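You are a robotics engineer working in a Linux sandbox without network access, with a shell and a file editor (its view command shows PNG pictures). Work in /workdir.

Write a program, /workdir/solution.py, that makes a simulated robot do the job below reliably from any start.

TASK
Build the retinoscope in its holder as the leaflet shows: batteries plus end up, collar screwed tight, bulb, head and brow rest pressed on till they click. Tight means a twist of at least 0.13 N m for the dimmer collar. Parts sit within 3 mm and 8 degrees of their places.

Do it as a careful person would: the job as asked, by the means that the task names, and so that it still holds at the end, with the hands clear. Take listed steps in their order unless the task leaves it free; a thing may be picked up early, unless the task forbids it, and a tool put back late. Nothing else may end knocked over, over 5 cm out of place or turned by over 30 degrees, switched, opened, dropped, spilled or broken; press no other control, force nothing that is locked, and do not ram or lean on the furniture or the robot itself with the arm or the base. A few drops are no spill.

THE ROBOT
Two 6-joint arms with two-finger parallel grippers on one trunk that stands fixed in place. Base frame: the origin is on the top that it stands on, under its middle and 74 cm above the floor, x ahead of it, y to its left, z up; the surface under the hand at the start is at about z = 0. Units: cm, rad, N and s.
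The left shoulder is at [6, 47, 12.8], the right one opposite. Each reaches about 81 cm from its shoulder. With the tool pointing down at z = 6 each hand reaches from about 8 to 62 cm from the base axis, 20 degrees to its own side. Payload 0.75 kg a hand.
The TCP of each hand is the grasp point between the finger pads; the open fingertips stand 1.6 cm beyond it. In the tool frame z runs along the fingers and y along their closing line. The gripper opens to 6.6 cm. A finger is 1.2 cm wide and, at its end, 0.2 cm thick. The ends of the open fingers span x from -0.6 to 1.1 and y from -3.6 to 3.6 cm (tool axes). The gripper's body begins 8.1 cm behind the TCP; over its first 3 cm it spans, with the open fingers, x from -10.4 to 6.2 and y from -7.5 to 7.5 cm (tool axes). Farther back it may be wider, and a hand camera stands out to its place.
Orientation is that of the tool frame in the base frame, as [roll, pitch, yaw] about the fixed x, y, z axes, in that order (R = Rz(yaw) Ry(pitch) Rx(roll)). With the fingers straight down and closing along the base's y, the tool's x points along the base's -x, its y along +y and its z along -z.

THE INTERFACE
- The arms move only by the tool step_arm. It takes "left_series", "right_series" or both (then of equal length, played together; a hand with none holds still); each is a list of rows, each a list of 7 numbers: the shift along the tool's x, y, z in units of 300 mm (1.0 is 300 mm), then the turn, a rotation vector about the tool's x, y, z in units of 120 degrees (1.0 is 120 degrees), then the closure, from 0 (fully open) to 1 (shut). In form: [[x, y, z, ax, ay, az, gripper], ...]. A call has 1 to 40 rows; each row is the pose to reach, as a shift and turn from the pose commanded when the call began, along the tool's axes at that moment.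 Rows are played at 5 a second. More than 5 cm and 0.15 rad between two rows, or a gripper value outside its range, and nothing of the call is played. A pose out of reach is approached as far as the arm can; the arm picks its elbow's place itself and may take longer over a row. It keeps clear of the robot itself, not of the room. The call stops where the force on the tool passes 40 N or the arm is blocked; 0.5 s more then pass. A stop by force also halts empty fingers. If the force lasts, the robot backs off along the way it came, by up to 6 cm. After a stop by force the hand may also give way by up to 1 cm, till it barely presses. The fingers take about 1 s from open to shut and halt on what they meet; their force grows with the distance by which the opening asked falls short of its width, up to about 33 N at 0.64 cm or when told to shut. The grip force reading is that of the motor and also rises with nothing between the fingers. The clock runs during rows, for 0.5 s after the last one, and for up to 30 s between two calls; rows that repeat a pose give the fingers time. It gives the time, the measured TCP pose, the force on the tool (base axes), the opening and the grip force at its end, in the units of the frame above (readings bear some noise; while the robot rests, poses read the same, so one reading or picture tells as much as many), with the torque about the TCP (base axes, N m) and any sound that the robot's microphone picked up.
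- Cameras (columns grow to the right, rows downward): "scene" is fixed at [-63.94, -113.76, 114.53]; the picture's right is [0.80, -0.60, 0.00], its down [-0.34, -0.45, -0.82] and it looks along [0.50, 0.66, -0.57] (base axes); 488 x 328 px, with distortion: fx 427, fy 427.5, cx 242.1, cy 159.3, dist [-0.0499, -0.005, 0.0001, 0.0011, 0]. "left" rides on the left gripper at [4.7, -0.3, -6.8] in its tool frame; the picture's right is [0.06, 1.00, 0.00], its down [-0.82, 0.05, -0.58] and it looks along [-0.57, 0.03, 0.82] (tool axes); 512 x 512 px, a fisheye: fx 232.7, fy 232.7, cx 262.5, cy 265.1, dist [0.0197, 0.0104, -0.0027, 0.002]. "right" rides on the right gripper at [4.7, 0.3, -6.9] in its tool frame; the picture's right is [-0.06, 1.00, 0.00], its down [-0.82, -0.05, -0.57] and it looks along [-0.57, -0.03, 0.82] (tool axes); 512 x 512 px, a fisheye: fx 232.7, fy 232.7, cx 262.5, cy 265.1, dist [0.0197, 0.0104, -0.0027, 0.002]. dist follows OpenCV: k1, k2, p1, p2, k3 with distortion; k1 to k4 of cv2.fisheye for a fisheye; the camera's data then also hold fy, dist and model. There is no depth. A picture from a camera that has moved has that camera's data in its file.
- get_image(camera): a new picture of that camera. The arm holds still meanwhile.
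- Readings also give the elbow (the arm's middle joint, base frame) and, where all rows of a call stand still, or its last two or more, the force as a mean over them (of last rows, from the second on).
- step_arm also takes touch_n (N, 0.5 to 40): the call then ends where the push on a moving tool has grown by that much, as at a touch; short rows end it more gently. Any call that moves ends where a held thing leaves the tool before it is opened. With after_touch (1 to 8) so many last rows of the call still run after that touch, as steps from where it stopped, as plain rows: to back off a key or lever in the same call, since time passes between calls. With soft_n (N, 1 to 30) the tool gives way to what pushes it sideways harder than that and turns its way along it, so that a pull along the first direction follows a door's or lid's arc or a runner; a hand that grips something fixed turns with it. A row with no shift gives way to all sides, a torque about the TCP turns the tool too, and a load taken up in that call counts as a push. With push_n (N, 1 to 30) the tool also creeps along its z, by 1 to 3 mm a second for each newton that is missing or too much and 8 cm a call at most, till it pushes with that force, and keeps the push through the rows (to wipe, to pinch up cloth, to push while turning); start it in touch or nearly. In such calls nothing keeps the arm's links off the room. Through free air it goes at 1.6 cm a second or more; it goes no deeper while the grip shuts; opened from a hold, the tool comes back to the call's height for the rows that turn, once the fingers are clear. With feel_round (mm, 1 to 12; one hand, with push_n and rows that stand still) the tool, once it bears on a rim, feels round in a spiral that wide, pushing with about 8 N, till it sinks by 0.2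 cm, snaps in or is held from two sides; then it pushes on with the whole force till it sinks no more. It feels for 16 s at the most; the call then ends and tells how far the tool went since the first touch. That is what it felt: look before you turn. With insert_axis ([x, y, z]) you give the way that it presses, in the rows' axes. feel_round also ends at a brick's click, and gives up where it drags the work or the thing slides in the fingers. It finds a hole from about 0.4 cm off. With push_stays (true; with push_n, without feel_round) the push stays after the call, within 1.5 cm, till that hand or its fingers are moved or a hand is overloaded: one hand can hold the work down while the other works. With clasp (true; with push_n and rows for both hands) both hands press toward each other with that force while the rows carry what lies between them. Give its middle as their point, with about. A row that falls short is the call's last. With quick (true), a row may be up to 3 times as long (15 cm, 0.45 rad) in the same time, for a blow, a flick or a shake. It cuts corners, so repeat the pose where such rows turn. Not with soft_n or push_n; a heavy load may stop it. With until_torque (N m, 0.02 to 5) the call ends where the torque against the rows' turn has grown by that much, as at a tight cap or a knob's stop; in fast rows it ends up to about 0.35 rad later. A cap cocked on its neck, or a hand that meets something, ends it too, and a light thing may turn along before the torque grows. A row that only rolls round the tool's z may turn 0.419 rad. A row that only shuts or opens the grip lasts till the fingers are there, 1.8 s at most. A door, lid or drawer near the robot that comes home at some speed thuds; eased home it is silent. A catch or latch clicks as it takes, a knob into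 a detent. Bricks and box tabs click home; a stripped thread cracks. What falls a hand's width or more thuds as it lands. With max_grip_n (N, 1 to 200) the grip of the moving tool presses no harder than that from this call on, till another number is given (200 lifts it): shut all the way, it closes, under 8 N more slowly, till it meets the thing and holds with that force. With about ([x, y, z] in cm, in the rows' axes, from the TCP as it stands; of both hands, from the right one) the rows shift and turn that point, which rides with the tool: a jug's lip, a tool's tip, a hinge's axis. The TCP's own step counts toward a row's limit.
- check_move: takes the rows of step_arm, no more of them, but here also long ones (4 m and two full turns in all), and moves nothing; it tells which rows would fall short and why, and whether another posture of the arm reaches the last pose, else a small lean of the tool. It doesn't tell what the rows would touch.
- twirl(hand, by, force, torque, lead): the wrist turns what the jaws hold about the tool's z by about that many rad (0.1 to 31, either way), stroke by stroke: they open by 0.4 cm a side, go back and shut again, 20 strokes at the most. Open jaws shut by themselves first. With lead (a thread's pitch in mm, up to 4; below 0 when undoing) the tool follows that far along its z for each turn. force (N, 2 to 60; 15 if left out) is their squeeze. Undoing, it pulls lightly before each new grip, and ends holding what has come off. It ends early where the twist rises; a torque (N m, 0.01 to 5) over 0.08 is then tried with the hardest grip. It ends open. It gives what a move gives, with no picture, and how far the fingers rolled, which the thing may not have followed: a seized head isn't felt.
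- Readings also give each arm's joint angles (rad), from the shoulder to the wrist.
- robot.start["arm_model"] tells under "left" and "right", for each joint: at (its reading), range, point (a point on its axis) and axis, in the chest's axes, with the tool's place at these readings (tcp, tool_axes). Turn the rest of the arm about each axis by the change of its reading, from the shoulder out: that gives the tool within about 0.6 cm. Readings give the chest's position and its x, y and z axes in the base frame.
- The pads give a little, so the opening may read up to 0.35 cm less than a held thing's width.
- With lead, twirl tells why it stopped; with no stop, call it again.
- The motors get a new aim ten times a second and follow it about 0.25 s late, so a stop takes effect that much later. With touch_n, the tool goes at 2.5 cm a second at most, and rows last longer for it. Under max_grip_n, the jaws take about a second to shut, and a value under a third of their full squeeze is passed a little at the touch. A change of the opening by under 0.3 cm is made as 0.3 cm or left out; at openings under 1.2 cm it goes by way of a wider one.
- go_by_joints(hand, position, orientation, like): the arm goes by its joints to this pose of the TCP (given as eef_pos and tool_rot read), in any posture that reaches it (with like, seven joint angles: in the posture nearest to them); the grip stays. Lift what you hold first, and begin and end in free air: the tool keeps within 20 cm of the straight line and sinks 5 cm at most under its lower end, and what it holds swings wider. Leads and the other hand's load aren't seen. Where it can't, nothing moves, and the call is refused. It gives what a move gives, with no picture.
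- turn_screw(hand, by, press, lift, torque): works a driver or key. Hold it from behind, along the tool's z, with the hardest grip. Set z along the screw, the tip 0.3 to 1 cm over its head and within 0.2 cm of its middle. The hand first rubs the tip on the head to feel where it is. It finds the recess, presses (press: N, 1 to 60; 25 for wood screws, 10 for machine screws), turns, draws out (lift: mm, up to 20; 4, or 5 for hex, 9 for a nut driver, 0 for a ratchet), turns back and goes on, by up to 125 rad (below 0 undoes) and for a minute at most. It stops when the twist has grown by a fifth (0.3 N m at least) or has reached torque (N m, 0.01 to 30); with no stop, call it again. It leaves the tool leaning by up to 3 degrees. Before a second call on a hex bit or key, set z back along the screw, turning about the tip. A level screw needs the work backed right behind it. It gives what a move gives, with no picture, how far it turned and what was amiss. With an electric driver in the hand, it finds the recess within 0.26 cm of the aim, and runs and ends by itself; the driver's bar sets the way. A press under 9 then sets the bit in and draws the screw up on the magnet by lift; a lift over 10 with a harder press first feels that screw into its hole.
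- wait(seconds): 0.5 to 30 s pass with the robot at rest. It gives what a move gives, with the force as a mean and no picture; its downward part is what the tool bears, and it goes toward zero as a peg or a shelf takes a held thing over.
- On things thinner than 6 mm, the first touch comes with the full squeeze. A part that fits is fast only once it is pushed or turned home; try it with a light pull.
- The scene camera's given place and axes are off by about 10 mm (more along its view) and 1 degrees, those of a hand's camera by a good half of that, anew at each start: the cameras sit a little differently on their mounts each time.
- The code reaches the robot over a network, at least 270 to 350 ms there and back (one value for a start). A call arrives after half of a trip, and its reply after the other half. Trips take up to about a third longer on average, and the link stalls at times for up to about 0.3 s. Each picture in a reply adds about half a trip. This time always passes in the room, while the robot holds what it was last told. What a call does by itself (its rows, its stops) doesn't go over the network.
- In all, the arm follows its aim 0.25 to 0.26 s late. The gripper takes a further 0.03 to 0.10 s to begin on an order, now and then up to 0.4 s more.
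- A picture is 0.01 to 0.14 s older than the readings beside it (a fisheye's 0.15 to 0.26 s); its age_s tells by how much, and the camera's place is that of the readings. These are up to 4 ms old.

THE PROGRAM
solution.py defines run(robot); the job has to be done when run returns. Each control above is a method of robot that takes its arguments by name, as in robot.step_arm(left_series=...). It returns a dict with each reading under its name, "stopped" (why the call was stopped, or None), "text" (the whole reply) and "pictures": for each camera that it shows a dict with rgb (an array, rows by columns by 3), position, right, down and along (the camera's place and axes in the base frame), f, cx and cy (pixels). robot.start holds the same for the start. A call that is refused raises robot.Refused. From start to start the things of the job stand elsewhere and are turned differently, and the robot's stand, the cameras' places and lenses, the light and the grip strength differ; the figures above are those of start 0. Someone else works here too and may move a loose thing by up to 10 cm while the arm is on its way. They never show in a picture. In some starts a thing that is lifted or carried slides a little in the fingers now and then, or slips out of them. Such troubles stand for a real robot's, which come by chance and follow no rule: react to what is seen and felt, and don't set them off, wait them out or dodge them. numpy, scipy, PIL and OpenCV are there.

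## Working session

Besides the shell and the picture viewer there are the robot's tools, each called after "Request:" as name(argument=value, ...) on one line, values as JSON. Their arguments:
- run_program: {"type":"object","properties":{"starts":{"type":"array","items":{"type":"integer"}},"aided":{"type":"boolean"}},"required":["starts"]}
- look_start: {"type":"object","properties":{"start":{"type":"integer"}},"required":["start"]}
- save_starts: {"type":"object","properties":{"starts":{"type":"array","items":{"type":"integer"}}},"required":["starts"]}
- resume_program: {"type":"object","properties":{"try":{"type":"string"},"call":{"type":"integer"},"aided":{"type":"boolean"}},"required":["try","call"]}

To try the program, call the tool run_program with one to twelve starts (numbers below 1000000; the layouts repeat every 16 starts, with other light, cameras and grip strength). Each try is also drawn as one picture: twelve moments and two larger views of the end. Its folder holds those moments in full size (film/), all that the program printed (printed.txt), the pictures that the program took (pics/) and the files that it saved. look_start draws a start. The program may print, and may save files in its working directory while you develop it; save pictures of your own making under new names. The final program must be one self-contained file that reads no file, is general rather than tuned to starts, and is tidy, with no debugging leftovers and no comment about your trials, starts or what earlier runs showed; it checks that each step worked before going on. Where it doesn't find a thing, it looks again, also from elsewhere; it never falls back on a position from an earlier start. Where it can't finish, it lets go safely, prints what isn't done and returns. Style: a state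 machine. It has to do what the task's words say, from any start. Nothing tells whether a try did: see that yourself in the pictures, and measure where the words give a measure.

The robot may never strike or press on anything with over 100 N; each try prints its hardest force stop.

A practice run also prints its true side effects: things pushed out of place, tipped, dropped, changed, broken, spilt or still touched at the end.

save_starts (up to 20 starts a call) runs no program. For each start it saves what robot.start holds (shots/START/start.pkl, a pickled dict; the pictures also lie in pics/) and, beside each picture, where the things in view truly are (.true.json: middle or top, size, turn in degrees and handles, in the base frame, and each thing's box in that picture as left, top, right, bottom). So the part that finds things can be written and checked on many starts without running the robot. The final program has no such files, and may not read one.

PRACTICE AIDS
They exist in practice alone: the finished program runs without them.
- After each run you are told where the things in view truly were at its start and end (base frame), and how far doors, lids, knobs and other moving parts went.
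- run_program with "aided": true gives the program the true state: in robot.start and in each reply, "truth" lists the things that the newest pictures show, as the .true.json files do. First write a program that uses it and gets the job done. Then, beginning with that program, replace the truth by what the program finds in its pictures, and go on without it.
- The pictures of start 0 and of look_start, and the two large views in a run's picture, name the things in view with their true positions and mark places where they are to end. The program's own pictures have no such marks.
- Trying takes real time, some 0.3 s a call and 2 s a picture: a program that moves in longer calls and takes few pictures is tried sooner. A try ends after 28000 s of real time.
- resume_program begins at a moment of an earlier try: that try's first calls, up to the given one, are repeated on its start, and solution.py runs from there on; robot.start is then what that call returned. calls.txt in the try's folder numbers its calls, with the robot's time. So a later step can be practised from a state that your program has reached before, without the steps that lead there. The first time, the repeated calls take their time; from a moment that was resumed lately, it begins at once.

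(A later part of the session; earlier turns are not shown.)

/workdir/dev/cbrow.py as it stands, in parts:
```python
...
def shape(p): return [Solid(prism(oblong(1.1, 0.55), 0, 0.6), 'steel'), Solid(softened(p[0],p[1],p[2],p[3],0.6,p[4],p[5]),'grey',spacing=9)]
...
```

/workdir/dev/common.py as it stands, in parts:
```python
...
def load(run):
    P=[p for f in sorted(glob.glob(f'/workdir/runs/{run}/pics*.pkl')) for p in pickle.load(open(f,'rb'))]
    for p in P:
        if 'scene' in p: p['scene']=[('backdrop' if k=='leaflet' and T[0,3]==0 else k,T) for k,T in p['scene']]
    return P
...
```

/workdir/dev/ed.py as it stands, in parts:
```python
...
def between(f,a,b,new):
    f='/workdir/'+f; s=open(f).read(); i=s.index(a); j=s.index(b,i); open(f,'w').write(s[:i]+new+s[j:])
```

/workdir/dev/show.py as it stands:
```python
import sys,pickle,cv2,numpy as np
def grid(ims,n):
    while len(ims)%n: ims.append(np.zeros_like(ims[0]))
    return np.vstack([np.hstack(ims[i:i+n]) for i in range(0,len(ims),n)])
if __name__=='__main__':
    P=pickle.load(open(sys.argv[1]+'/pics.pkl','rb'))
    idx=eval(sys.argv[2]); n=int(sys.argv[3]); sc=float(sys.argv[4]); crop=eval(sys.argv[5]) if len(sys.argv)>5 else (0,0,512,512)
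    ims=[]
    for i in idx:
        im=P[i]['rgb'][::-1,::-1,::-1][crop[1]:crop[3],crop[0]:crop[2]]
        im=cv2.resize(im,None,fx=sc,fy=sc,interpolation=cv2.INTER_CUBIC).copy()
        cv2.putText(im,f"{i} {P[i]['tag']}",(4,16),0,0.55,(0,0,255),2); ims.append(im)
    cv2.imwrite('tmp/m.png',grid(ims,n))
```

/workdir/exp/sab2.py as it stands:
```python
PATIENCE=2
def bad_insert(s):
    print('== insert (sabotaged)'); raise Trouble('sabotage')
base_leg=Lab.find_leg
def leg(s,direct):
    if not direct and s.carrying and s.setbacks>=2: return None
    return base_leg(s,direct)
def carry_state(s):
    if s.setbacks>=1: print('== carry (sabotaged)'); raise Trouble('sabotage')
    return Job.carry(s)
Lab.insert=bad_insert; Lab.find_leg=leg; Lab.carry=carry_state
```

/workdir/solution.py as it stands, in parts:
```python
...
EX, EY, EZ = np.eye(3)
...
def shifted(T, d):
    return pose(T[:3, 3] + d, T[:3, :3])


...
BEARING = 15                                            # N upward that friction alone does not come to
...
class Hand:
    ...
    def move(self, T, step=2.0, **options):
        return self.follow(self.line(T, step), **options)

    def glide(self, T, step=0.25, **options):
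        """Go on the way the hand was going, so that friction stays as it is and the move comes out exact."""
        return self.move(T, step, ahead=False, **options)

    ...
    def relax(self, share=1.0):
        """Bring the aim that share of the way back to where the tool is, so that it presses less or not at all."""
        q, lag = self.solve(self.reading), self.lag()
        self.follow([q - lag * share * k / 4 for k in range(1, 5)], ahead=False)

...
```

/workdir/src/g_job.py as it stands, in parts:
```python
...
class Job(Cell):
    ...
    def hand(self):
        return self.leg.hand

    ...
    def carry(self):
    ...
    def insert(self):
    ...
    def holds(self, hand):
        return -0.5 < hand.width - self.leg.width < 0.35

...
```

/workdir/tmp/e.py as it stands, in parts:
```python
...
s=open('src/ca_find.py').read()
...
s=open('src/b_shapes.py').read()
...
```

View /workdir/runs/033_start67/film.png

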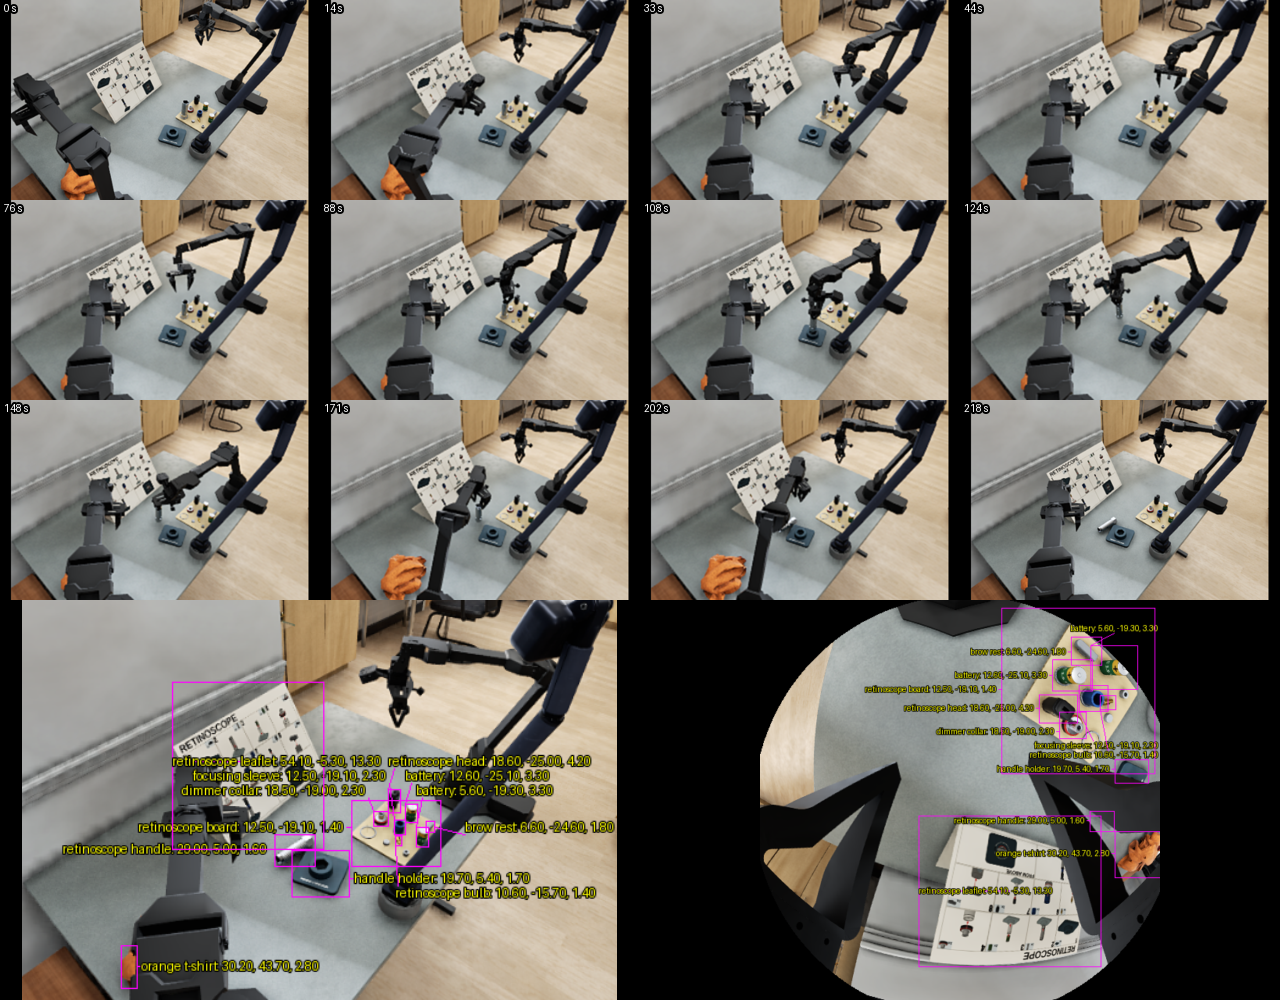

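```bash
cd /workdir; ls runs/033_start67 runs/033_start67/film; python - <<'E'
import sys; sys.path.insert(0,'dev')
from common import *
P=load('033_start67')
for i,p in enumerate(P):
    print(i,p['tag'],round(p['clock']),[(o['name'][:14],o['centre']) for o in p['truth'] or [] if 'holder' in o['name']])
E
grep -h "holder has been" runs/03[0-2]*/printed.txt | sort | uniq -c
```

```text
runs/033_start67:
calls.txt
film
film.png
pics
pics00.pkl
printed.txt
solution.py

runs/033_start67/film:
00_0s.png
01_14s.png
02_33s.png
03_44s.png
04_76s.png
05_88s.png
06_108s.png
07_124s.png
08_148s.png
09_171s.png
10_202s.png
11_218s.png
0 search handle 7 [('handle holder', [15.2, 1.3, 1.7])]
1 search handle 11 [('handle holder', [15.2, 1.3, 1.7])]
2 search handle 14 [('handle holder', [15.2, 1.3, 1.7])]
3 search handle 16 [('handle holder', [15.2, 1.3, 1.7])]
4 search handle 26 [('handle holder', [15.2, 1.3, 1.7])]
5 search handle 29 [('handle holder', [15.2, 1.3, 1.7])]
6 search handle 33 [('handle holder', [15.2, 1.3, 1.7])]
7 search handle 39 [('handle holder', [15.2, 1.3, 1.7])]
8 search handle 43 [('handle holder', [15.2, 1.3, 1.7])]
9 search handle 46 [('handle holder', [15.2, 1.3, 1.7])]
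10 locate handle 68 [('handle holder', [15.2, 1.3, 1.7])]
11 locate handle 76 [('handle holder', [15.2, 1.3, 1.7])]
12 pick handle 84 [('handle holder', [15.2, 1.3, 1.7])]
13 pick handle 100 [('handle holder', [15.2, 1.3, 1.7])]
14 pick handle 108 [('handle holder', [15.2, 1.3, 1.7])]
15 locate handle 148 [('handle holder', [15.2, 1.3, 1.7])]
16 locate handle 156 [('handle holder', [15.2, 1.3, 1.7])]
17 pick handle 172 [('handle holder', [15.2, 1.3, 1.7])]
      1 !! SETBACK head: the holder has been moved
```

```bash
cd /workdir; python - <<'E'
import sys; sys.path.insert(0,'dev')
from ed import *
between('src/g_job.py',"""        if hand.load and self.holds(hand):
            hand.move(shifted(hand.T, -carry""","""        if hand.T[2, 3] < 12 or""","""        if hand.load and self.holds(hand):
            for _ in range(40):
                if hand.force[2] > BEARING or carry(hand.load.T, hand.load.corners)[:, 2].min() < 0.1:
                    break
                hand.glide(shifted(hand.T, -0.6 * EZ), 0.3, rest=1)
            hand.relax()
""")
E
tail -22 src/g_job.py; cat src/*.py exp/lab4.py exp/sab2.py > solution.py; python -m py_compile solution.py && echo ok
```

```text
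        rise = carry(part.T, part.corners)[:, 2].max() - carry(hand.T, FINGERTIP)[2] + 2.0
        hand.move(shifted(hand.T, 1.5 * EZ), 0.7, rest=0)
        hand.move(shifted(hand.T, max(rise - 1.5, 2.5) * EZ), 1.5)

    def let_go(self, hand):
        """Open the fingers and rise, if they may be around something; what they hold is first lowered till it touches."""
        if hand.load and self.holds(hand):
            for _ in range(40):
                if hand.force[2] > BEARING or carry(hand.load.T, hand.load.corners)[:, 2].min() < 0.1:
                    break
                hand.glide(shifted(hand.T, -0.6 * EZ), 0.3, rest=1)
            hand.relax()
        if hand.T[2, 3] < 12 or hand.load or hand.closure > 0:
            hand.load = None
            hand.grip(min(hand.width + 1.2, OPEN), rest=3)
            hand.move(shifted(hand.T, 5 * EZ), 0.8)


def run(robot):
    job = Job(robot)
    job.work()
    job.leave()
ok
```

Request:
run_program(starts=[67], aided=true)

```text
start 67: the program ran to its end; ended at 238 s after 98 calls; force stops 0; side effects: none; picture: runs/034_start67/film.png
truly, at the start (base frame, cm): handle holder middle [15.2, 1.3, 1.7], turned -160.0 degrees; retinoscope handle middle [18.5, -13.0, 6.2], turned -90.0 degrees; battery middle [5.6, -19.3, 3.3], turned 145.0 degrees; battery middle [12.6, -25.1, 3.3], turned -50.0 degrees; focusing sleeve middle [12.5, -19.1, 2.3], turned 90.0 degrees; dimmer collar middle [18.5, -19.0, 2.3], turned -90.0 degrees; retinoscope head middle [18.6, -25.0, 4.2], turned -90.0 degrees; brow rest middle [6.6, -24.6, 1.8], turned -90.0 degrees; orange t-shirt middle [30.2, 43.7, 2.8], its own corners (two of the hem, then the upper outer ends) [[23.9, 45.5, 0.2], [26.8, 36.8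, 0.2], [29.8, 34.1, 0.1], [25.8, 51.9, 0.1]], the middle of its top edge [40.2, 41.6, 0.2], 20% lying open; retinoscope board middle [12.5, -19.1, 1.4], turned -90.0 degrees
truly, at the end (base frame, cm): handle holder middle [15.2, 1.3, 1.7], turned -160.0 degrees; retinoscope handle middle [28.2, -2.5, 5.4], turned 75.0 degrees; battery middle [5.6, -19.3, 3.3], turned 145.0 degrees; battery middle [12.6, -25.1, 3.3], turned -50.0 degrees; focusing sleeve middle [12.5, -19.1, 2.3], turned 90.0 degrees; dimmer collar middle [18.5, -19.0, 2.3], turned -90.0 degrees; retinoscope bulb middle [10.6, -15.7, 1.4], turned -134.0 degrees; retinoscope head middle [18.6, -25.0, 4.2], turned -90.0 degrees; brow rest middle [6.6, -24.6, 1.8], turned -90.0 degrees; orange t-shirt middle [30.2, 43.7, 2.8], its own corners (two of the hem, then the upper outer ends) [[23.9, 45.5, 0.2], [26.8, 36.8, 0.2], [29.8, 34.1, 0.1], [25.8, 51.9, 0.1]], the middle of its top edge [40.2, 41.6, 0.2], 20% lying open; retinoscope board middle [12.5, -19.1, 1.4], turned -90.0 degrees; retinoscope leaflet middle [54.1, -5.3, 13.3], turned -86.0 degrees
```

```bash
cd /workdir; python - <<'E'
import cv2,numpy as np
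F=['runs/033_start67/film/%s.png'%n for n in ('09_171s','10_202s','11_218s')]
I=[cv2.imread(f) for f in F]; print(I[0].shape); h,w=I[0].shape[:2]
cv2.imwrite('tmp/m.png',np.hstack([cv2.resize(i[int(h*.3):int(h*.85),int(w*.4):int(w*.8)],(520,480),interpolation=cv2.INTER_CUBIC) for i in I]))
E
```

```text
(400, 640, 3)
```

View /workdir/tmp/m.png

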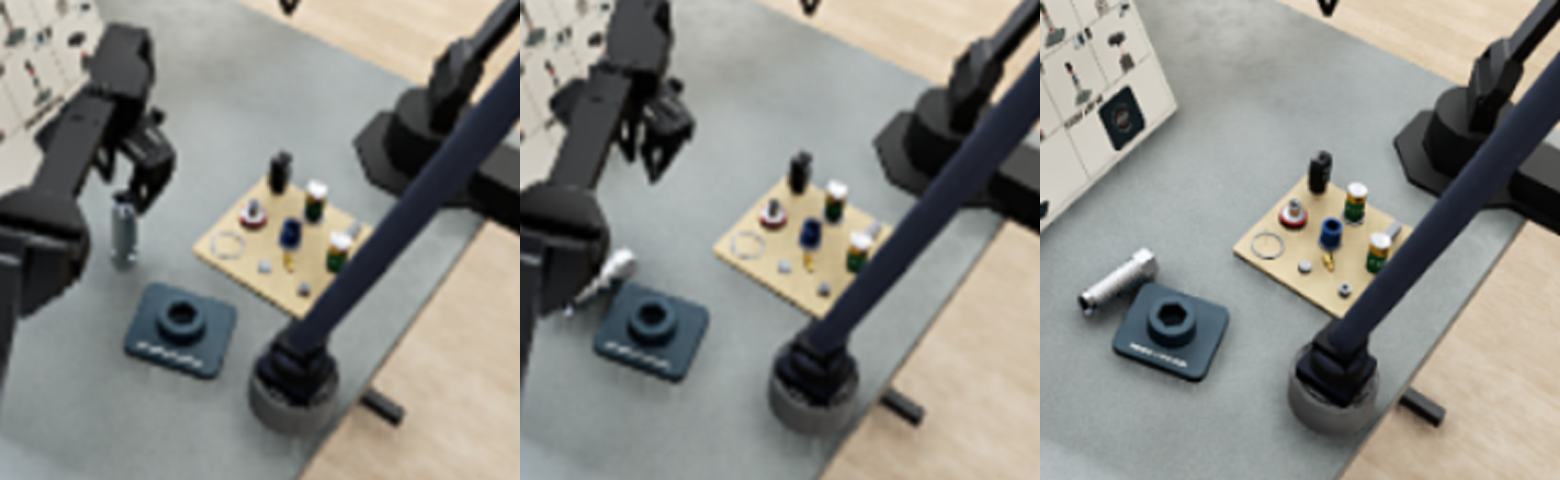

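```bash
cd /workdir; cat src/*.py > solution.py; python -m py_compile solution.py && echo ok; rm -rf tmp/src_035; cp -r src tmp/src_035; grep -n -E "open\(|pickle|truth|print\(" solution.py
```

```text
ok
1861:        print(f'{self.kind}: {why}')
2126:                print(trouble)
2128:        print('Not done: ' + ', '.join(undone) if undone else 'The retinoscope is built.')
```

Request:
run_program(starts=[1008,1009,1010,1011,1012,1013,1014,1015,1016,1017,1018,1019])

```text
start 1008: the program ran to its end; ended at 1567 s after 630 calls; force stops 0; side effects: none; picture: runs/035_start1008/film.png
truly, at the start (base frame, cm): handle holder middle [18.4, 5.3, 1.7], turned 9.0 degrees; retinoscope handle middle [23.5, -0.1, 2.7], turned -25.0 degrees; battery middle [14.2, -14.7, 3.3], turned -90.0 degrees; battery middle [19.8, -15.7, 3.3], turned -172.0 degrees; focusing sleeve middle [1.9, -12.9, 1.3], turned 97.0 degrees; dimmer collar middle [19.7, -23.9, 2.3], turned -102.0 degrees; retinoscope bulb middle [18.4, -19.3, 1.4], turned 88.0 degrees; retinoscope head middle [9.6, -13.0, 2.0], turned -168.0 degrees; brow rest middle [7.1, -18.2, 1.5], turned 14.0 degrees; orange t-shirt middle [30.2, 48.7, 2.8], its own corners (two of the hem, then the upper outer ends) [[23.9, 50.5, 0.2], [26.7, 41.8, 0.2], [29.8, 39.1, 0.1], [25.8, 56.9, 0.1]], the middle of its top edge [40.1, 46.6, 0.2], 20% lying open; retinoscope leaflet middle [51.5, -7.3, 13.3], turned -85.0 degrees; retinoscope board middle [14.2, -14.7, 1.4], turned -90.0 degrees
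truly, at the end (base frame, cm): handle holder middle [18.4, 5.3, 1.7], turned 9.0 degrees; retinoscope handle middle [18.4, 5.3, 6.6], turned 67.0 degrees; focusing sleeve middle [18.4, 5.3, 14.0], turned 34.0 degrees; dimmer collar middle [18.4, 5.3, 12.6], turned -113.0 degrees; retinoscope head middle [18.4, 5.3, 17.6], turned 9.0 degrees; brow rest middle [18.4, 5.3, 21.3], turned 9.0 degrees; orange t-shirt middle [30.2, 48.7, 2.8], its own corners (two of the hem, then the upper outer ends) [[23.9, 50.5, 0.2], [26.7, 41.8, 0.2], [29.8, 39.1, 0.1], [25.8, 56.9, 0.1]], the middle of its top edge [40.1, 46.6, 0.2], 20% lying open; retinoscope board middle [14.2, -14.7, 1.4], turned -90.0 degrees; retinoscope leaflet middle [51.5, -7.3, 13.3], turned -85.0 degrees
brow rest: not where it was
brow rest: seen at another place
The retinoscope is built.

start 1009: the program ran to its end; ended at 1409 s after 612 calls; force stops 0; side effects: none; picture: runs/035_start1009/film.png
truly, at the start (base frame, cm): handle holder middle [16.7, 8.8, 1.7], turned 31.0 degrees; retinoscope handle middle [6.1, -19.0, 6.2], turned -113.0 degrees; battery middle [21.1, -23.6, 3.3], turned 159.0 degrees; battery middle [8.4, -27.4, 1.3], turned 178.0 degrees; focusing sleeve middle [17.7, -16.5, 2.3], turned -172.0 degrees; dimmer collar middle [5.2, -24.7, 1.9], turned 97.0 degrees; retinoscope bulb middle [10.7, -12.6, 1.4], turned -96.0 degrees; retinoscope head middle [5.5, -12.9, 2.0], turned 66.0 degrees; brow rest middle [12.7, -19.4, 1.5], turned -133.0 degrees; orange t-shirt middle [30.2, 48.7, 2.8], its own corners (two of the hem, then the upper outer ends) [[23.9, 50.5, 0.2], [26.7, 41.8, 0.2], [29.8, 39.1, 0.1], [25.8, 56.9, 0.1]], the middle of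 its top edge [40.1, 46.6, 0.2], 20% lying open; retinoscope board middle [14.6, -14.6, 1.4], turned -89.0 degrees
truly, at the end (base frame, cm): handle holder middle [16.7, 8.8, 1.7], turned 31.0 degrees; retinoscope handle middle [16.7, 8.8, 6.6], turned -90.0 degrees; focusing sleeve middle [16.7, 8.8, 14.0], turned 145.0 degrees; dimmer collar middle [16.7, 8.8, 12.6], turned -58.0 degrees; retinoscope head middle [16.7, 8.8, 17.6], turned 30.0 degrees; brow rest middle [16.7, 8.8, 21.3], turned 31.0 degrees; orange t-shirt middle [30.2, 48.7, 2.8], its own corners (two of the hem, then the upper outer ends) [[23.9, 50.5, 0.2], [26.7, 41.8, 0.2], [29.8, 39.1, 0.1], [25.8, 56.9, 0.1]], the middle of its top edge [40.1, 46.6, 0.2], 20% lying open; retinoscope board middle [14.6, -14.6, 1.4], turned -89.0 degrees
The retinoscope is built.

start 1010: the program ran to its end; ended at 1279 s after 538 calls; force stops 0; side effects: none; picture: runs/035_start1010/film.png
truly, at the start (base frame, cm): handle holder middle [20.8, 8.4, 1.7], turned 75.0 degrees; retinoscope handle middle [19.8, -10.2, 6.2], turned -93.0 degrees; battery middle [7.7, -15.1, 3.3], turned 25.0 degrees; battery middle [13.3, -21.9, 3.3], turned -53.0 degrees; focusing sleeve middle [14.0, -12.2, 2.3], turned 133.0 degrees; dimmer collar middle [19.5, -16.2, 2.3], turned -93.0 degrees; retinoscope bulb middle [7.8, -9.6, 2.5], turned -93.0 degrees; retinoscope head middle [19.6, -24.4, 2.0], turned 108.0 degrees; brow rest middle [6.7, -23.5, 1.5], turned -1.0 degrees; orange t-shirt middle [30.2, 48.7, 2.8], its own corners (two of the hem, then the upper outer ends) [[23.9, 50.5, 0.2], [26.8, 41.8, 0.2], [29.8, 39.1, 0.1], [25.8, 56.9, 0.1]], the middle of its top edge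 [40.2, 46.6, 0.2], 20% lying open; retinoscope board middle [13.5, -15.9, 1.4], turned -93.0 degrees
truly, at the end (base frame, cm): handle holder middle [20.8, 8.4, 1.7], turned 75.0 degrees; retinoscope handle middle [20.8, 8.4, 6.6], turned -46.0 degrees; focusing sleeve middle [20.8, 8.4, 14.0], turned 45.0 degrees; dimmer collar middle [20.8, 8.4, 12.6], turned -34.0 degrees; retinoscope head middle [20.8, 8.4, 17.6], turned 72.0 degrees; brow rest middle [20.8, 8.4, 21.3], turned 75.0 degrees; orange t-shirt middle [30.2, 48.7, 2.8], its own corners (two of the hem, then the upper outer ends) [[23.9, 50.5, 0.2], [26.8, 41.8, 0.2], [29.8, 39.1, 0.1], [25.8, 56.9, 0.1]], the middle of its top edge [40.2, 46.6, 0.2], 20% lying open; retinoscope board middle [13.5, -15.9, 1.4], turned -93.0 degrees; retinoscope leaflet middle [55.3, 1.8, 13.3], turned -90.0 degrees
The retinoscope is built.

start 1011: the program ran to its end; ended at 1770 s after 689 calls; force stops 0; side effects: none; picture: runs/035_start1011/film.png
truly, at the start (base frame, cm): handle holder middle [15.2, 1.3, 1.7], turned -160.0 degrees; retinoscope handle middle [18.5, -13.0, 6.2], turned -90.0 degrees; battery middle [5.6, -19.3, 3.3], turned 145.0 degrees; battery middle [12.6, -25.1, 3.3], turned -50.0 degrees; focusing sleeve middle [12.5, -19.1, 2.3], turned 90.0 degrees; dimmer collar middle [18.5, -19.0, 2.3], turned -90.0 degrees; retinoscope head middle [18.6, -25.0, 4.2], turned -90.0 degrees; brow rest middle [6.6, -24.6, 1.8], turned -90.0 degrees; orange t-shirt middle [30.2, 43.7, 2.8], its own corners (two of the hem, then the upper outer ends) [[23.9, 45.5, 0.2], [26.8, 36.8, 0.2], [29.8, 34.1, 0.1], [25.8, 51.9, 0.1]], the middle of its top edge [40.2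, 41.6, 0.2], 20% lying open; retinoscope board middle [12.5, -19.1, 1.4], turned -90.0 degrees; retinoscope leaflet middle [54.1, -5.3, 13.3], turned -86.0 degrees
truly, at the end (base frame, cm): handle holder middle [15.2, 1.3, 1.7], turned -160.0 degrees; retinoscope handle middle [15.2, 1.3, 6.6], turned -102.0 degrees; focusing sleeve middle [15.2, 1.3, 14.0], turned -178.0 degrees; dimmer collar middle [15.2, 1.3, 12.6], turned -66.0 degrees; retinoscope head middle [15.2, 1.3, 17.6], turned -159.0 degrees; brow rest middle [15.2, 1.3, 21.3], turned -159.0 degrees; orange t-shirt middle [30.2, 43.7, 2.8], its own corners (two of the hem, then the upper outer ends) [[23.9, 45.5, 0.2], [26.8, 36.8, 0.2], [29.8, 34.1, 0.1], [25.8, 51.9, 0.1]], the middle of its top edge [40.2, 41.6, 0.2], 20% lying open; retinoscope board middle [12.5, -19.1, 1.4], turned -89.0 degrees; retinoscope leaflet middle [54.1, -5.3, 13.3], turned -86.0 degrees
battery: stopped in row 10 (right hand): the held thing left the tool; the commanded pose is now the measured one
battery: the fingers did not get round it
battery: the fingers did not get round it
battery: the right hand did not get to its place
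The retinoscope is built.

start 1012: the program ran to its end; ended at 1324 s after 555 calls; force stops 0; side effects: none; picture: runs/035_start1012/film.png
truly, at the start (base frame, cm): handle holder middle [17.7, 6.6, 1.7], turned -44.0 degrees; retinoscope handle middle [20.2, -8.7, 6.2], turned -90.0 degrees; battery middle [0.5, -22.2, 1.3], turned -89.0 degrees; battery middle [14.8, -23.6, 3.3], turned 79.0 degrees; focusing sleeve middle [14.2, -8.7, 2.3], turned -90.0 degrees; dimmer collar middle [20.2, -14.7, 2.3], turned -90.0 degrees; retinoscope bulb middle [8.2, -8.7, 2.5], turned -90.0 degrees; retinoscope head middle [13.5, -15.9, 4.3], turned -180.0 degrees; brow rest middle [5.3, -15.0, 1.5], turned -114.0 degrees; orange t-shirt middle [30.2, 48.7, 2.8], its own corners (two of the hem, then the upper outer ends) [[23.9, 50.5, 0.2], [26.8, 41.8, 0.2], [29.8, 39.1, 0.1], [25.8, 56.9, 0.1]], the middle of its top edge [40.2, 46.6, 0.2], 20% lying open; retinoscope board middle [14.2, -14.7, 1.4], turned -90.0 degrees
truly, at the end (base frame, cm): handle holder middle [17.7, 6.6, 1.7], turned -44.0 degrees; retinoscope handle middle [17.7, 6.6, 6.6], turned 76.0 degrees; focusing sleeve middle [17.7, 6.5, 14.0], turned -131.0 degrees; dimmer collar middle [17.7, 6.6, 12.6], turned -59.0 degrees; retinoscope head middle [17.7, 6.6, 17.6], turned -45.0 degrees; brow rest middle [17.7, 6.6, 21.3], turned -45.0 degrees; orange t-shirt middle [30.2, 48.7, 2.8], its own corners (two of the hem, then the upper outer ends) [[23.9, 50.5, 0.2], [26.8, 41.8, 0.2], [29.8, 39.1, 0.1], [25.8, 56.9, 0.1]], the middle of its top edge [40.2, 46.6, 0.2], 20% lying open; retinoscope board middle [14.2, -14.6, 1.4], turned -90.0 degrees; retinoscope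 leaflet middle [50.0, 4.9, 13.3], turned -69.0 degrees
sleeve: something else has been moved
The retinoscope is built.

start 1013: the program ran to its end; ended at 1247 s after 515 calls; force stops 0; side effects: none; picture: runs/035_start1013/film.png
truly, at the start (base frame, cm): handle holder middle [19.0, 6.8, 1.7], turned 119.0 degrees; retinoscope handle middle [20.2, -8.7, 6.2], turned -90.0 degrees; battery middle [14.2, -14.7, 3.3], turned -90.0 degrees; battery middle [7.5, -13.9, 3.3], turned 73.0 degrees; focusing sleeve middle [14.2, -8.7, 2.3], turned -90.0 degrees; dimmer collar middle [20.2, -14.7, 2.3], turned -90.0 degrees; retinoscope bulb middle [9.4, -9.8, 1.4], turned 105.0 degrees; retinoscope head middle [3.8, -21.9, 1.8], turned -48.0 degrees; brow rest middle [14.5, -21.3, 1.7], turned 13.0 degrees; orange t-shirt middle [30.2, 48.7, 2.8], its own corners (two of the hem, then the upper outer ends) [[23.9, 50.5, 0.2], [26.8, 41.8, 0.2], [29.8, 39.1, 0.1], [25.8, 56.9, 0.1]], the middle of its top edge [40.2, 46.6, 0.2], 20% lying open; retinoscope board middle [14.2, -14.7, 1.4], turned -90.0 degrees; retinoscope leaflet middle [52.2, -3.5, 13.3], turned -108.0 degrees
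truly, at the end (base frame, cm): handle holder middle [19.0, 6.8, 1.7], turned 119.0 degrees; retinoscope handle middle [19.1, 6.8, 6.6], turned -63.0 degrees; focusing sleeve middle [19.1, 6.8, 14.0], turned -5.0 degrees; dimmer collar middle [19.1, 6.8, 12.6], turned 15.0 degrees; retinoscope head middle [19.1, 6.8, 17.6], turned 124.0 degrees; brow rest middle [19.1, 6.8, 21.3], turned 121.0 degrees; orange t-shirt middle [30.2, 48.7, 2.8], its own corners (two of the hem, then the upper outer ends) [[23.9, 50.5, 0.2], [26.8, 41.8, 0.2], [29.8, 39.1, 0.1], [25.8, 56.9, 0.1]], the middle of its top edge [40.2, 46.6, 0.2], 20% lying open; retinoscope board middle [14.2, -14.7, 1.4], turned -90.0 degrees; retinoscope leaflet middle [52.2, -3.5, 13.3], turned -108.0 degrees
The retinoscope is built.

start 1014: the program ran to its end; ended at 1721 s after 715 calls; force stops 0; side effects: none; picture: runs/035_start1014/film.png
truly, at the start (base frame, cm): handle holder middle [21.4, 11.2, 1.7], turned -103.0 degrees; retinoscope handle middle [30.1, -6.8, 1.6], turned 84.0 degrees; battery middle [11.3, -14.2, 3.3], turned -177.0 degrees; battery middle [14.2, -20.7, 3.3], turned -50.0 degrees; focusing sleeve middle [14.2, -8.7, 2.3], turned -90.0 degrees; dimmer collar middle [20.2, -14.7, 2.3], turned -90.0 degrees; retinoscope bulb middle [5.3, -11.9, 1.4], turned 48.0 degrees; retinoscope head middle [20.2, -20.7, 4.2], turned -90.0 degrees; brow rest middle [8.2, -20.2, 1.8], turned -90.0 degrees; retinoscope leaflet middle [52.3, 6.7, 13.3], turned -105.0 degrees; retinoscope board middle [14.2, -14.7, 1.4], turned -90.0 degrees
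truly, at the end (base frame, cm): handle holder middle [21.4, 11.2, 1.7], turned -103.0 degrees; retinoscope handle middle [21.4, 11.2, 6.6], turned 16.0 degrees; focusing sleeve middle [21.4, 11.2, 14.0], turned -178.0 degrees; dimmer collar middle [21.4, 11.2, 12.6], turned 178.0 degrees; retinoscope head middle [21.4, 11.2, 17.6], turned -103.0 degrees; brow rest middle [21.4, 11.2, 21.3], turned -103.0 degrees; orange t-shirt middle [30.2, 48.7, 2.8], its own corners (two of the hem, then the upper outer ends) [[23.9, 50.5, 0.2], [26.8, 41.8, 0.2], [29.8, 39.1, 0.1], [25.8, 56.9, 0.1]], the middle of its top edge [40.2, 46.6, 0.2], 20% lying open; retinoscope board middle [14.1, -14.7, 1.4], turned -90.0 degrees; retinoscope leaflet middle [52.3, 6.7, 13.3], turned -105.0 degrees
handle: it does not go in
handle: put down once more
The retinoscope is built.

start 1015: the program ran to its end; ended at 1840 s after 728 calls; force stops 0; side effects: none; picture: runs/035_start1015/film.png
truly, at the start (base frame, cm): handle holder middle [21.5, 7.9, 1.7], turned 23.0 degrees; retinoscope handle middle [20.6, -0.3, 2.5], turned -177.0 degrees; battery middle [7.1, -15.8, 3.3], turned 16.0 degrees; battery middle [15.2, -21.5, 3.3], turned -51.0 degrees; focusing sleeve middle [2.9, -21.2, 1.3], turned -83.0 degrees; dimmer collar middle [21.3, -15.6, 2.3], turned -91.0 degrees; retinoscope bulb middle [14.5, -11.2, 1.4], turned 44.0 degrees; retinoscope head middle [21.2, -21.6, 4.2], turned -91.0 degrees; brow rest middle [12.8, -15.5, 1.5], turned -73.0 degrees; orange t-shirt middle [30.2, 48.7, 2.8], its own corners (two of the hem, then the upper outer ends) [[23.9, 50.5, 0.2], [26.7, 41.8, 0.2], [29.8, 39.1, 0.1], [25.8, 56.9, 0.1]], the middle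 of its top edge [40.1, 46.6, 0.2], 20% lying open; retinoscope board middle [15.3, -15.5, 1.4], turned -91.0 degrees
truly, at the end (base frame, cm): handle holder middle [21.5, 7.9, 1.7], turned 23.0 degrees; retinoscope handle middle [21.5, 7.9, 6.6], turned 23.0 degrees; focusing sleeve middle [21.5, 7.9, 14.0], turned -117.0 degrees; dimmer collar middle [21.5, 7.9, 12.6], turned 150.0 degrees; retinoscope head middle [21.5, 7.9, 17.6], turned 23.0 degrees; brow rest middle [21.5, 7.9, 21.3], turned 23.0 degrees; orange t-shirt middle [30.2, 48.7, 2.8], its own corners (two of the hem, then the upper outer ends) [[23.9, 50.5, 0.2], [26.7, 41.8, 0.2], [29.8, 39.1, 0.1], [25.8, 56.9, 0.1]], the middle of its top edge [40.1, 46.6, 0.2], 20% lying open; retinoscope board middle [15.3, -15.5, 1.4], turned -91.0 degrees; retinoscope leaflet middle [53.4, -5.5, 13.3], turned -74.0 degrees
handle: it does not go in
brow rest: row 1 steps farther than a row can; nothing moved
The retinoscope is built.

start 1016: the program ran to its end; ended at 1594 s after 653 calls; force stops 0; side effects: none; picture: runs/035_start1016/film.png
truly, at the start (base frame, cm): handle holder middle [21.6, 6.7, 1.7], turned -109.0 degrees; retinoscope handle middle [28.8, -0.5, 1.6], turned 156.0 degrees; battery middle [4.8, -23.4, 3.3], turned -180.0 degrees; battery middle [12.1, -28.3, 1.3], turned -180.0 degrees; focusing sleeve middle [11.3, -8.0, 2.3], turned -11.0 degrees; dimmer collar middle [16.2, -10.9, 2.3], turned 87.0 degrees; retinoscope bulb middle [5.9, -15.1, 1.4], turned -23.0 degrees; retinoscope head middle [17.9, -20.7, 2.0], turned 165.0 degrees; brow rest middle [9.5, -16.2, 1.5], turned 72.0 degrees; orange t-shirt middle [30.2, 48.7, 2.8], its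 own corners (two of the hem, then the upper outer ends) [[23.9, 50.5, 0.2], [26.7, 41.8, 0.2], [29.8, 39.1, 0.1], [25.8, 56.9, 0.1]], the middle of its top edge [40.1, 46.6, 0.2], 20% lying open; retinoscope board middle [14.2, -14.7, 1.4], turned -90.0 degrees
truly, at the end (base frame, cm): handle holder middle [21.6, 6.7, 1.7], turned -109.0 degrees; retinoscope handle middle [21.5, 6.7, 6.6], turned -109.0 degrees; focusing sleeve middle [21.6, 6.7, 14.0], turned -120.0 degrees; dimmer collar middle [21.5, 6.7, 12.6], turned -6.0 degrees; retinoscope head middle [21.5, 6.7, 17.6], turned -108.0 degrees; brow rest middle [21.5, 6.7, 21.3], turned -109.0 degrees; orange t-shirt middle [30.2, 48.7, 2.8], its own corners (two of the hem, then the upper outer ends) [[23.9, 50.5, 0.2], [26.7, 41.8, 0.2], [29.8, 39.1, 0.1], [25.8, 56.9, 0.1]], the middle of its top edge [40.1, 46.6, 0.2], 20% lying open; retinoscope board middle [14.2, -14.7, 1.4], turned -90.0 degrees; retinoscope leaflet middle [51.9, -0.3, 13.3], turned -83.0 degrees
head: the holder has been moved
The retinoscope is built.

start 1017: the program ran to its end; ended at 1714 s after 720 calls; force stops 0; side effects: none; picture: runs/035_start1017/film.png
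truly, at the start (base frame, cm): handle holder middle [20.1, 12.7, 1.7], turned 51.0 degrees; retinoscope handle middle [20.2, -8.7, 6.2], turned -90.0 degrees; battery middle [14.2, -14.7, 3.3], turned -90.0 degrees; battery middle [7.1, -13.2, 3.3], turned -113.0 degrees; focusing sleeve middle [14.2, -8.7, 2.3], turned -90.0 degrees; dimmer collar middle [3.8, -20.8, 2.0], turned -176.0 degrees; retinoscope bulb middle [8.2, -8.7, 2.5], turned -90.0 degrees; retinoscope head middle [10.6, -19.8, 2.0], turned -177.0 degrees; brow rest middle [20.1, -25.8, 0.9], turned -1.0 degrees; retinoscope leaflet middle [55.4, -6.3, 13.3], turned -75.0 degrees; retinoscope board middle [14.2, -14.7, 1.4], turned -90.0 degrees
truly, at the end (base frame, cm): handle holder middle [20.1, 12.7, 1.7], turned 51.0 degrees; retinoscope handle middle [20.1, 12.8, 6.6], turned -127.0 degrees; focusing sleeve middle [20.1, 12.7, 14.0], turned -35.0 degrees; dimmer collar middle [20.1, 12.8, 12.6], turned 54.0 degrees; retinoscope head middle [20.1, 12.8, 17.6], turned 49.0 degrees; brow rest middle [20.1, 12.8, 21.3], turned 51.0 degrees; orange t-shirt middle [30.2, 48.7, 2.8], its own corners (two of the hem, then the upper outer ends) [[23.9, 50.5, 0.2], [26.7, 41.8, 0.2], [29.8, 39.1, 0.1], [25.8, 56.9, 0.1]], the middle of its top edge [40.1, 46.6, 0.2], 20% lying open; retinoscope board middle [14.2, -14.6, 1.4], turned -90.0 degrees; retinoscope leaflet middle [55.4, -6.3, 13.3], turned -75.0 degrees
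bulb: not held as it should be
The retinoscope is built.

start 1018: the program ran to its end; ended at 1235 s after 530 calls; force stops 0; side effects: none; picture: runs/035_start1018/film.png
truly, at the start (base frame, cm): handle holder middle [20.8, 4.0, 1.7], turned -95.0 degrees; retinoscope handle middle [19.6, -8.6, 6.2], turned -90.0 degrees; battery middle [5.6, -12.2, 3.3], turned 159.0 degrees; battery middle [13.6, -20.6, 3.3], turned -50.0 degrees; focusing sleeve middle [13.6, -8.6, 2.3], turned -90.0 degrees; dimmer collar middle [19.6, -14.6, 2.3], turned -90.0 degrees; retinoscope bulb middle [9.7, -9.6, 1.4], turned 23.0 degrees; retinoscope head middle [19.6, -20.6, 4.2], turned -90.0 degrees; brow rest middle [5.4, -23.2, 1.5], turned -163.0 degrees; orange t-shirt middle [30.2, 48.7, 2.8], its own corners (two of the hem, then the upper outer ends) [[23.9, 50.5, 0.2], [26.8, 41.8, 0.2], [29.8, 39.1, 0.1], [25.8, 56.9, 0.1]], the middle of its top edge [40.2, 46.6, 0.2], 20% lying open; retinoscope board middle [13.6, -14.6, 1.4], turned -90.0 degrees; retinoscope leaflet middle [50.5, 6.2, 13.3], turned -108.0 degrees
truly, at the end (base frame, cm): handle holder middle [20.8, 4.0, 1.7], turned -95.0 degrees; retinoscope handle middle [20.7, 3.9, 6.6], turned 25.0 degrees; focusing sleeve middle [20.8, 3.9, 14.0], turned 169.0 degrees; dimmer collar middle [20.7, 3.9, 12.6], turned 30.0 degrees; retinoscope head middle [20.7, 3.9, 17.6], turned -97.0 degrees; brow rest middle [20.7, 3.9, 21.3], turned -96.0 degrees; orange t-shirt middle [30.2, 48.7, 2.8], its own corners (two of the hem, then the upper outer ends) [[23.9, 50.5, 0.2], [26.8, 41.8, 0.2], [29.8, 39.1, 0.1], [25.8, 56.9, 0.1]], the middle of its top edge [40.2, 46.6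, 0.2], 20% lying open; retinoscope board middle [13.6, -14.6, 1.4], turned -90.0 degrees; retinoscope leaflet middle [50.5, 6.2, 13.3], turned -108.0 degrees
The retinoscope is built.

start 1019: the program ran to its end; ended at 1430 s after 588 calls; force stops 0; side effects: none; picture: runs/035_start1019/film.png
truly, at the start (base frame, cm): handle holder middle [21.7, 9.3, 1.7], turned -60.0 degrees; retinoscope handle middle [21.4, -7.9, 6.2], turned -92.0 degrees; battery middle [19.8, -13.1, 3.3], turned -98.0 degrees; battery middle [1.7, -20.2, 1.3], turned 89.0 degrees; focusing sleeve middle [15.4, -7.8, 2.3], turned -92.0 degrees; dimmer collar middle [8.8, -12.6, 2.3], turned 66.0 degrees; retinoscope bulb middle [14.6, -15.9, 1.4], turned 81.0 degrees; retinoscope head middle [21.1, -19.9, 4.2], turned -92.0 degrees; brow rest middle [12.7, -23.6, 1.4], turned 31.0 degrees; retinoscope leaflet middle [52.8, -2.5, 13.3], turned -81.0 degrees; retinoscope board middle [15.3, -13.8, 1.4], turned -92.0 degrees
truly, at the end (base frame, cm): handle holder middle [21.7, 9.3, 1.7], turned -60.0 degrees; retinoscope handle middle [21.8, 9.2, 6.6], turned 179.0 degrees; focusing sleeve middle [21.8, 9.3, 14.0], turned -148.0 degrees; dimmer collar middle [21.8, 9.2, 12.6], turned -20.0 degrees; retinoscope head middle [21.8, 9.2, 17.6], turned -61.0 degrees; brow rest middle [21.8, 9.2, 21.3], turned -60.0 degrees; orange t-shirt middle [30.2, 48.7, 2.8], its own corners (two of the hem, then the upper outer ends) [[23.9, 50.5, 0.2], [26.8, 41.8, 0.2], [29.8, 39.1, 0.1], [25.8, 56.9, 0.1]], the middle of its top edge [40.2, 46.6, 0.2], 20% lying open; retinoscope board middle [15.2, -13.7, 1.4], turned -91.0 degrees; retinoscope leaflet middle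 [52.8, -2.5, 13.3], turned -81.0 degrees
brow rest: not held as it should be
The retinoscope is built.
```

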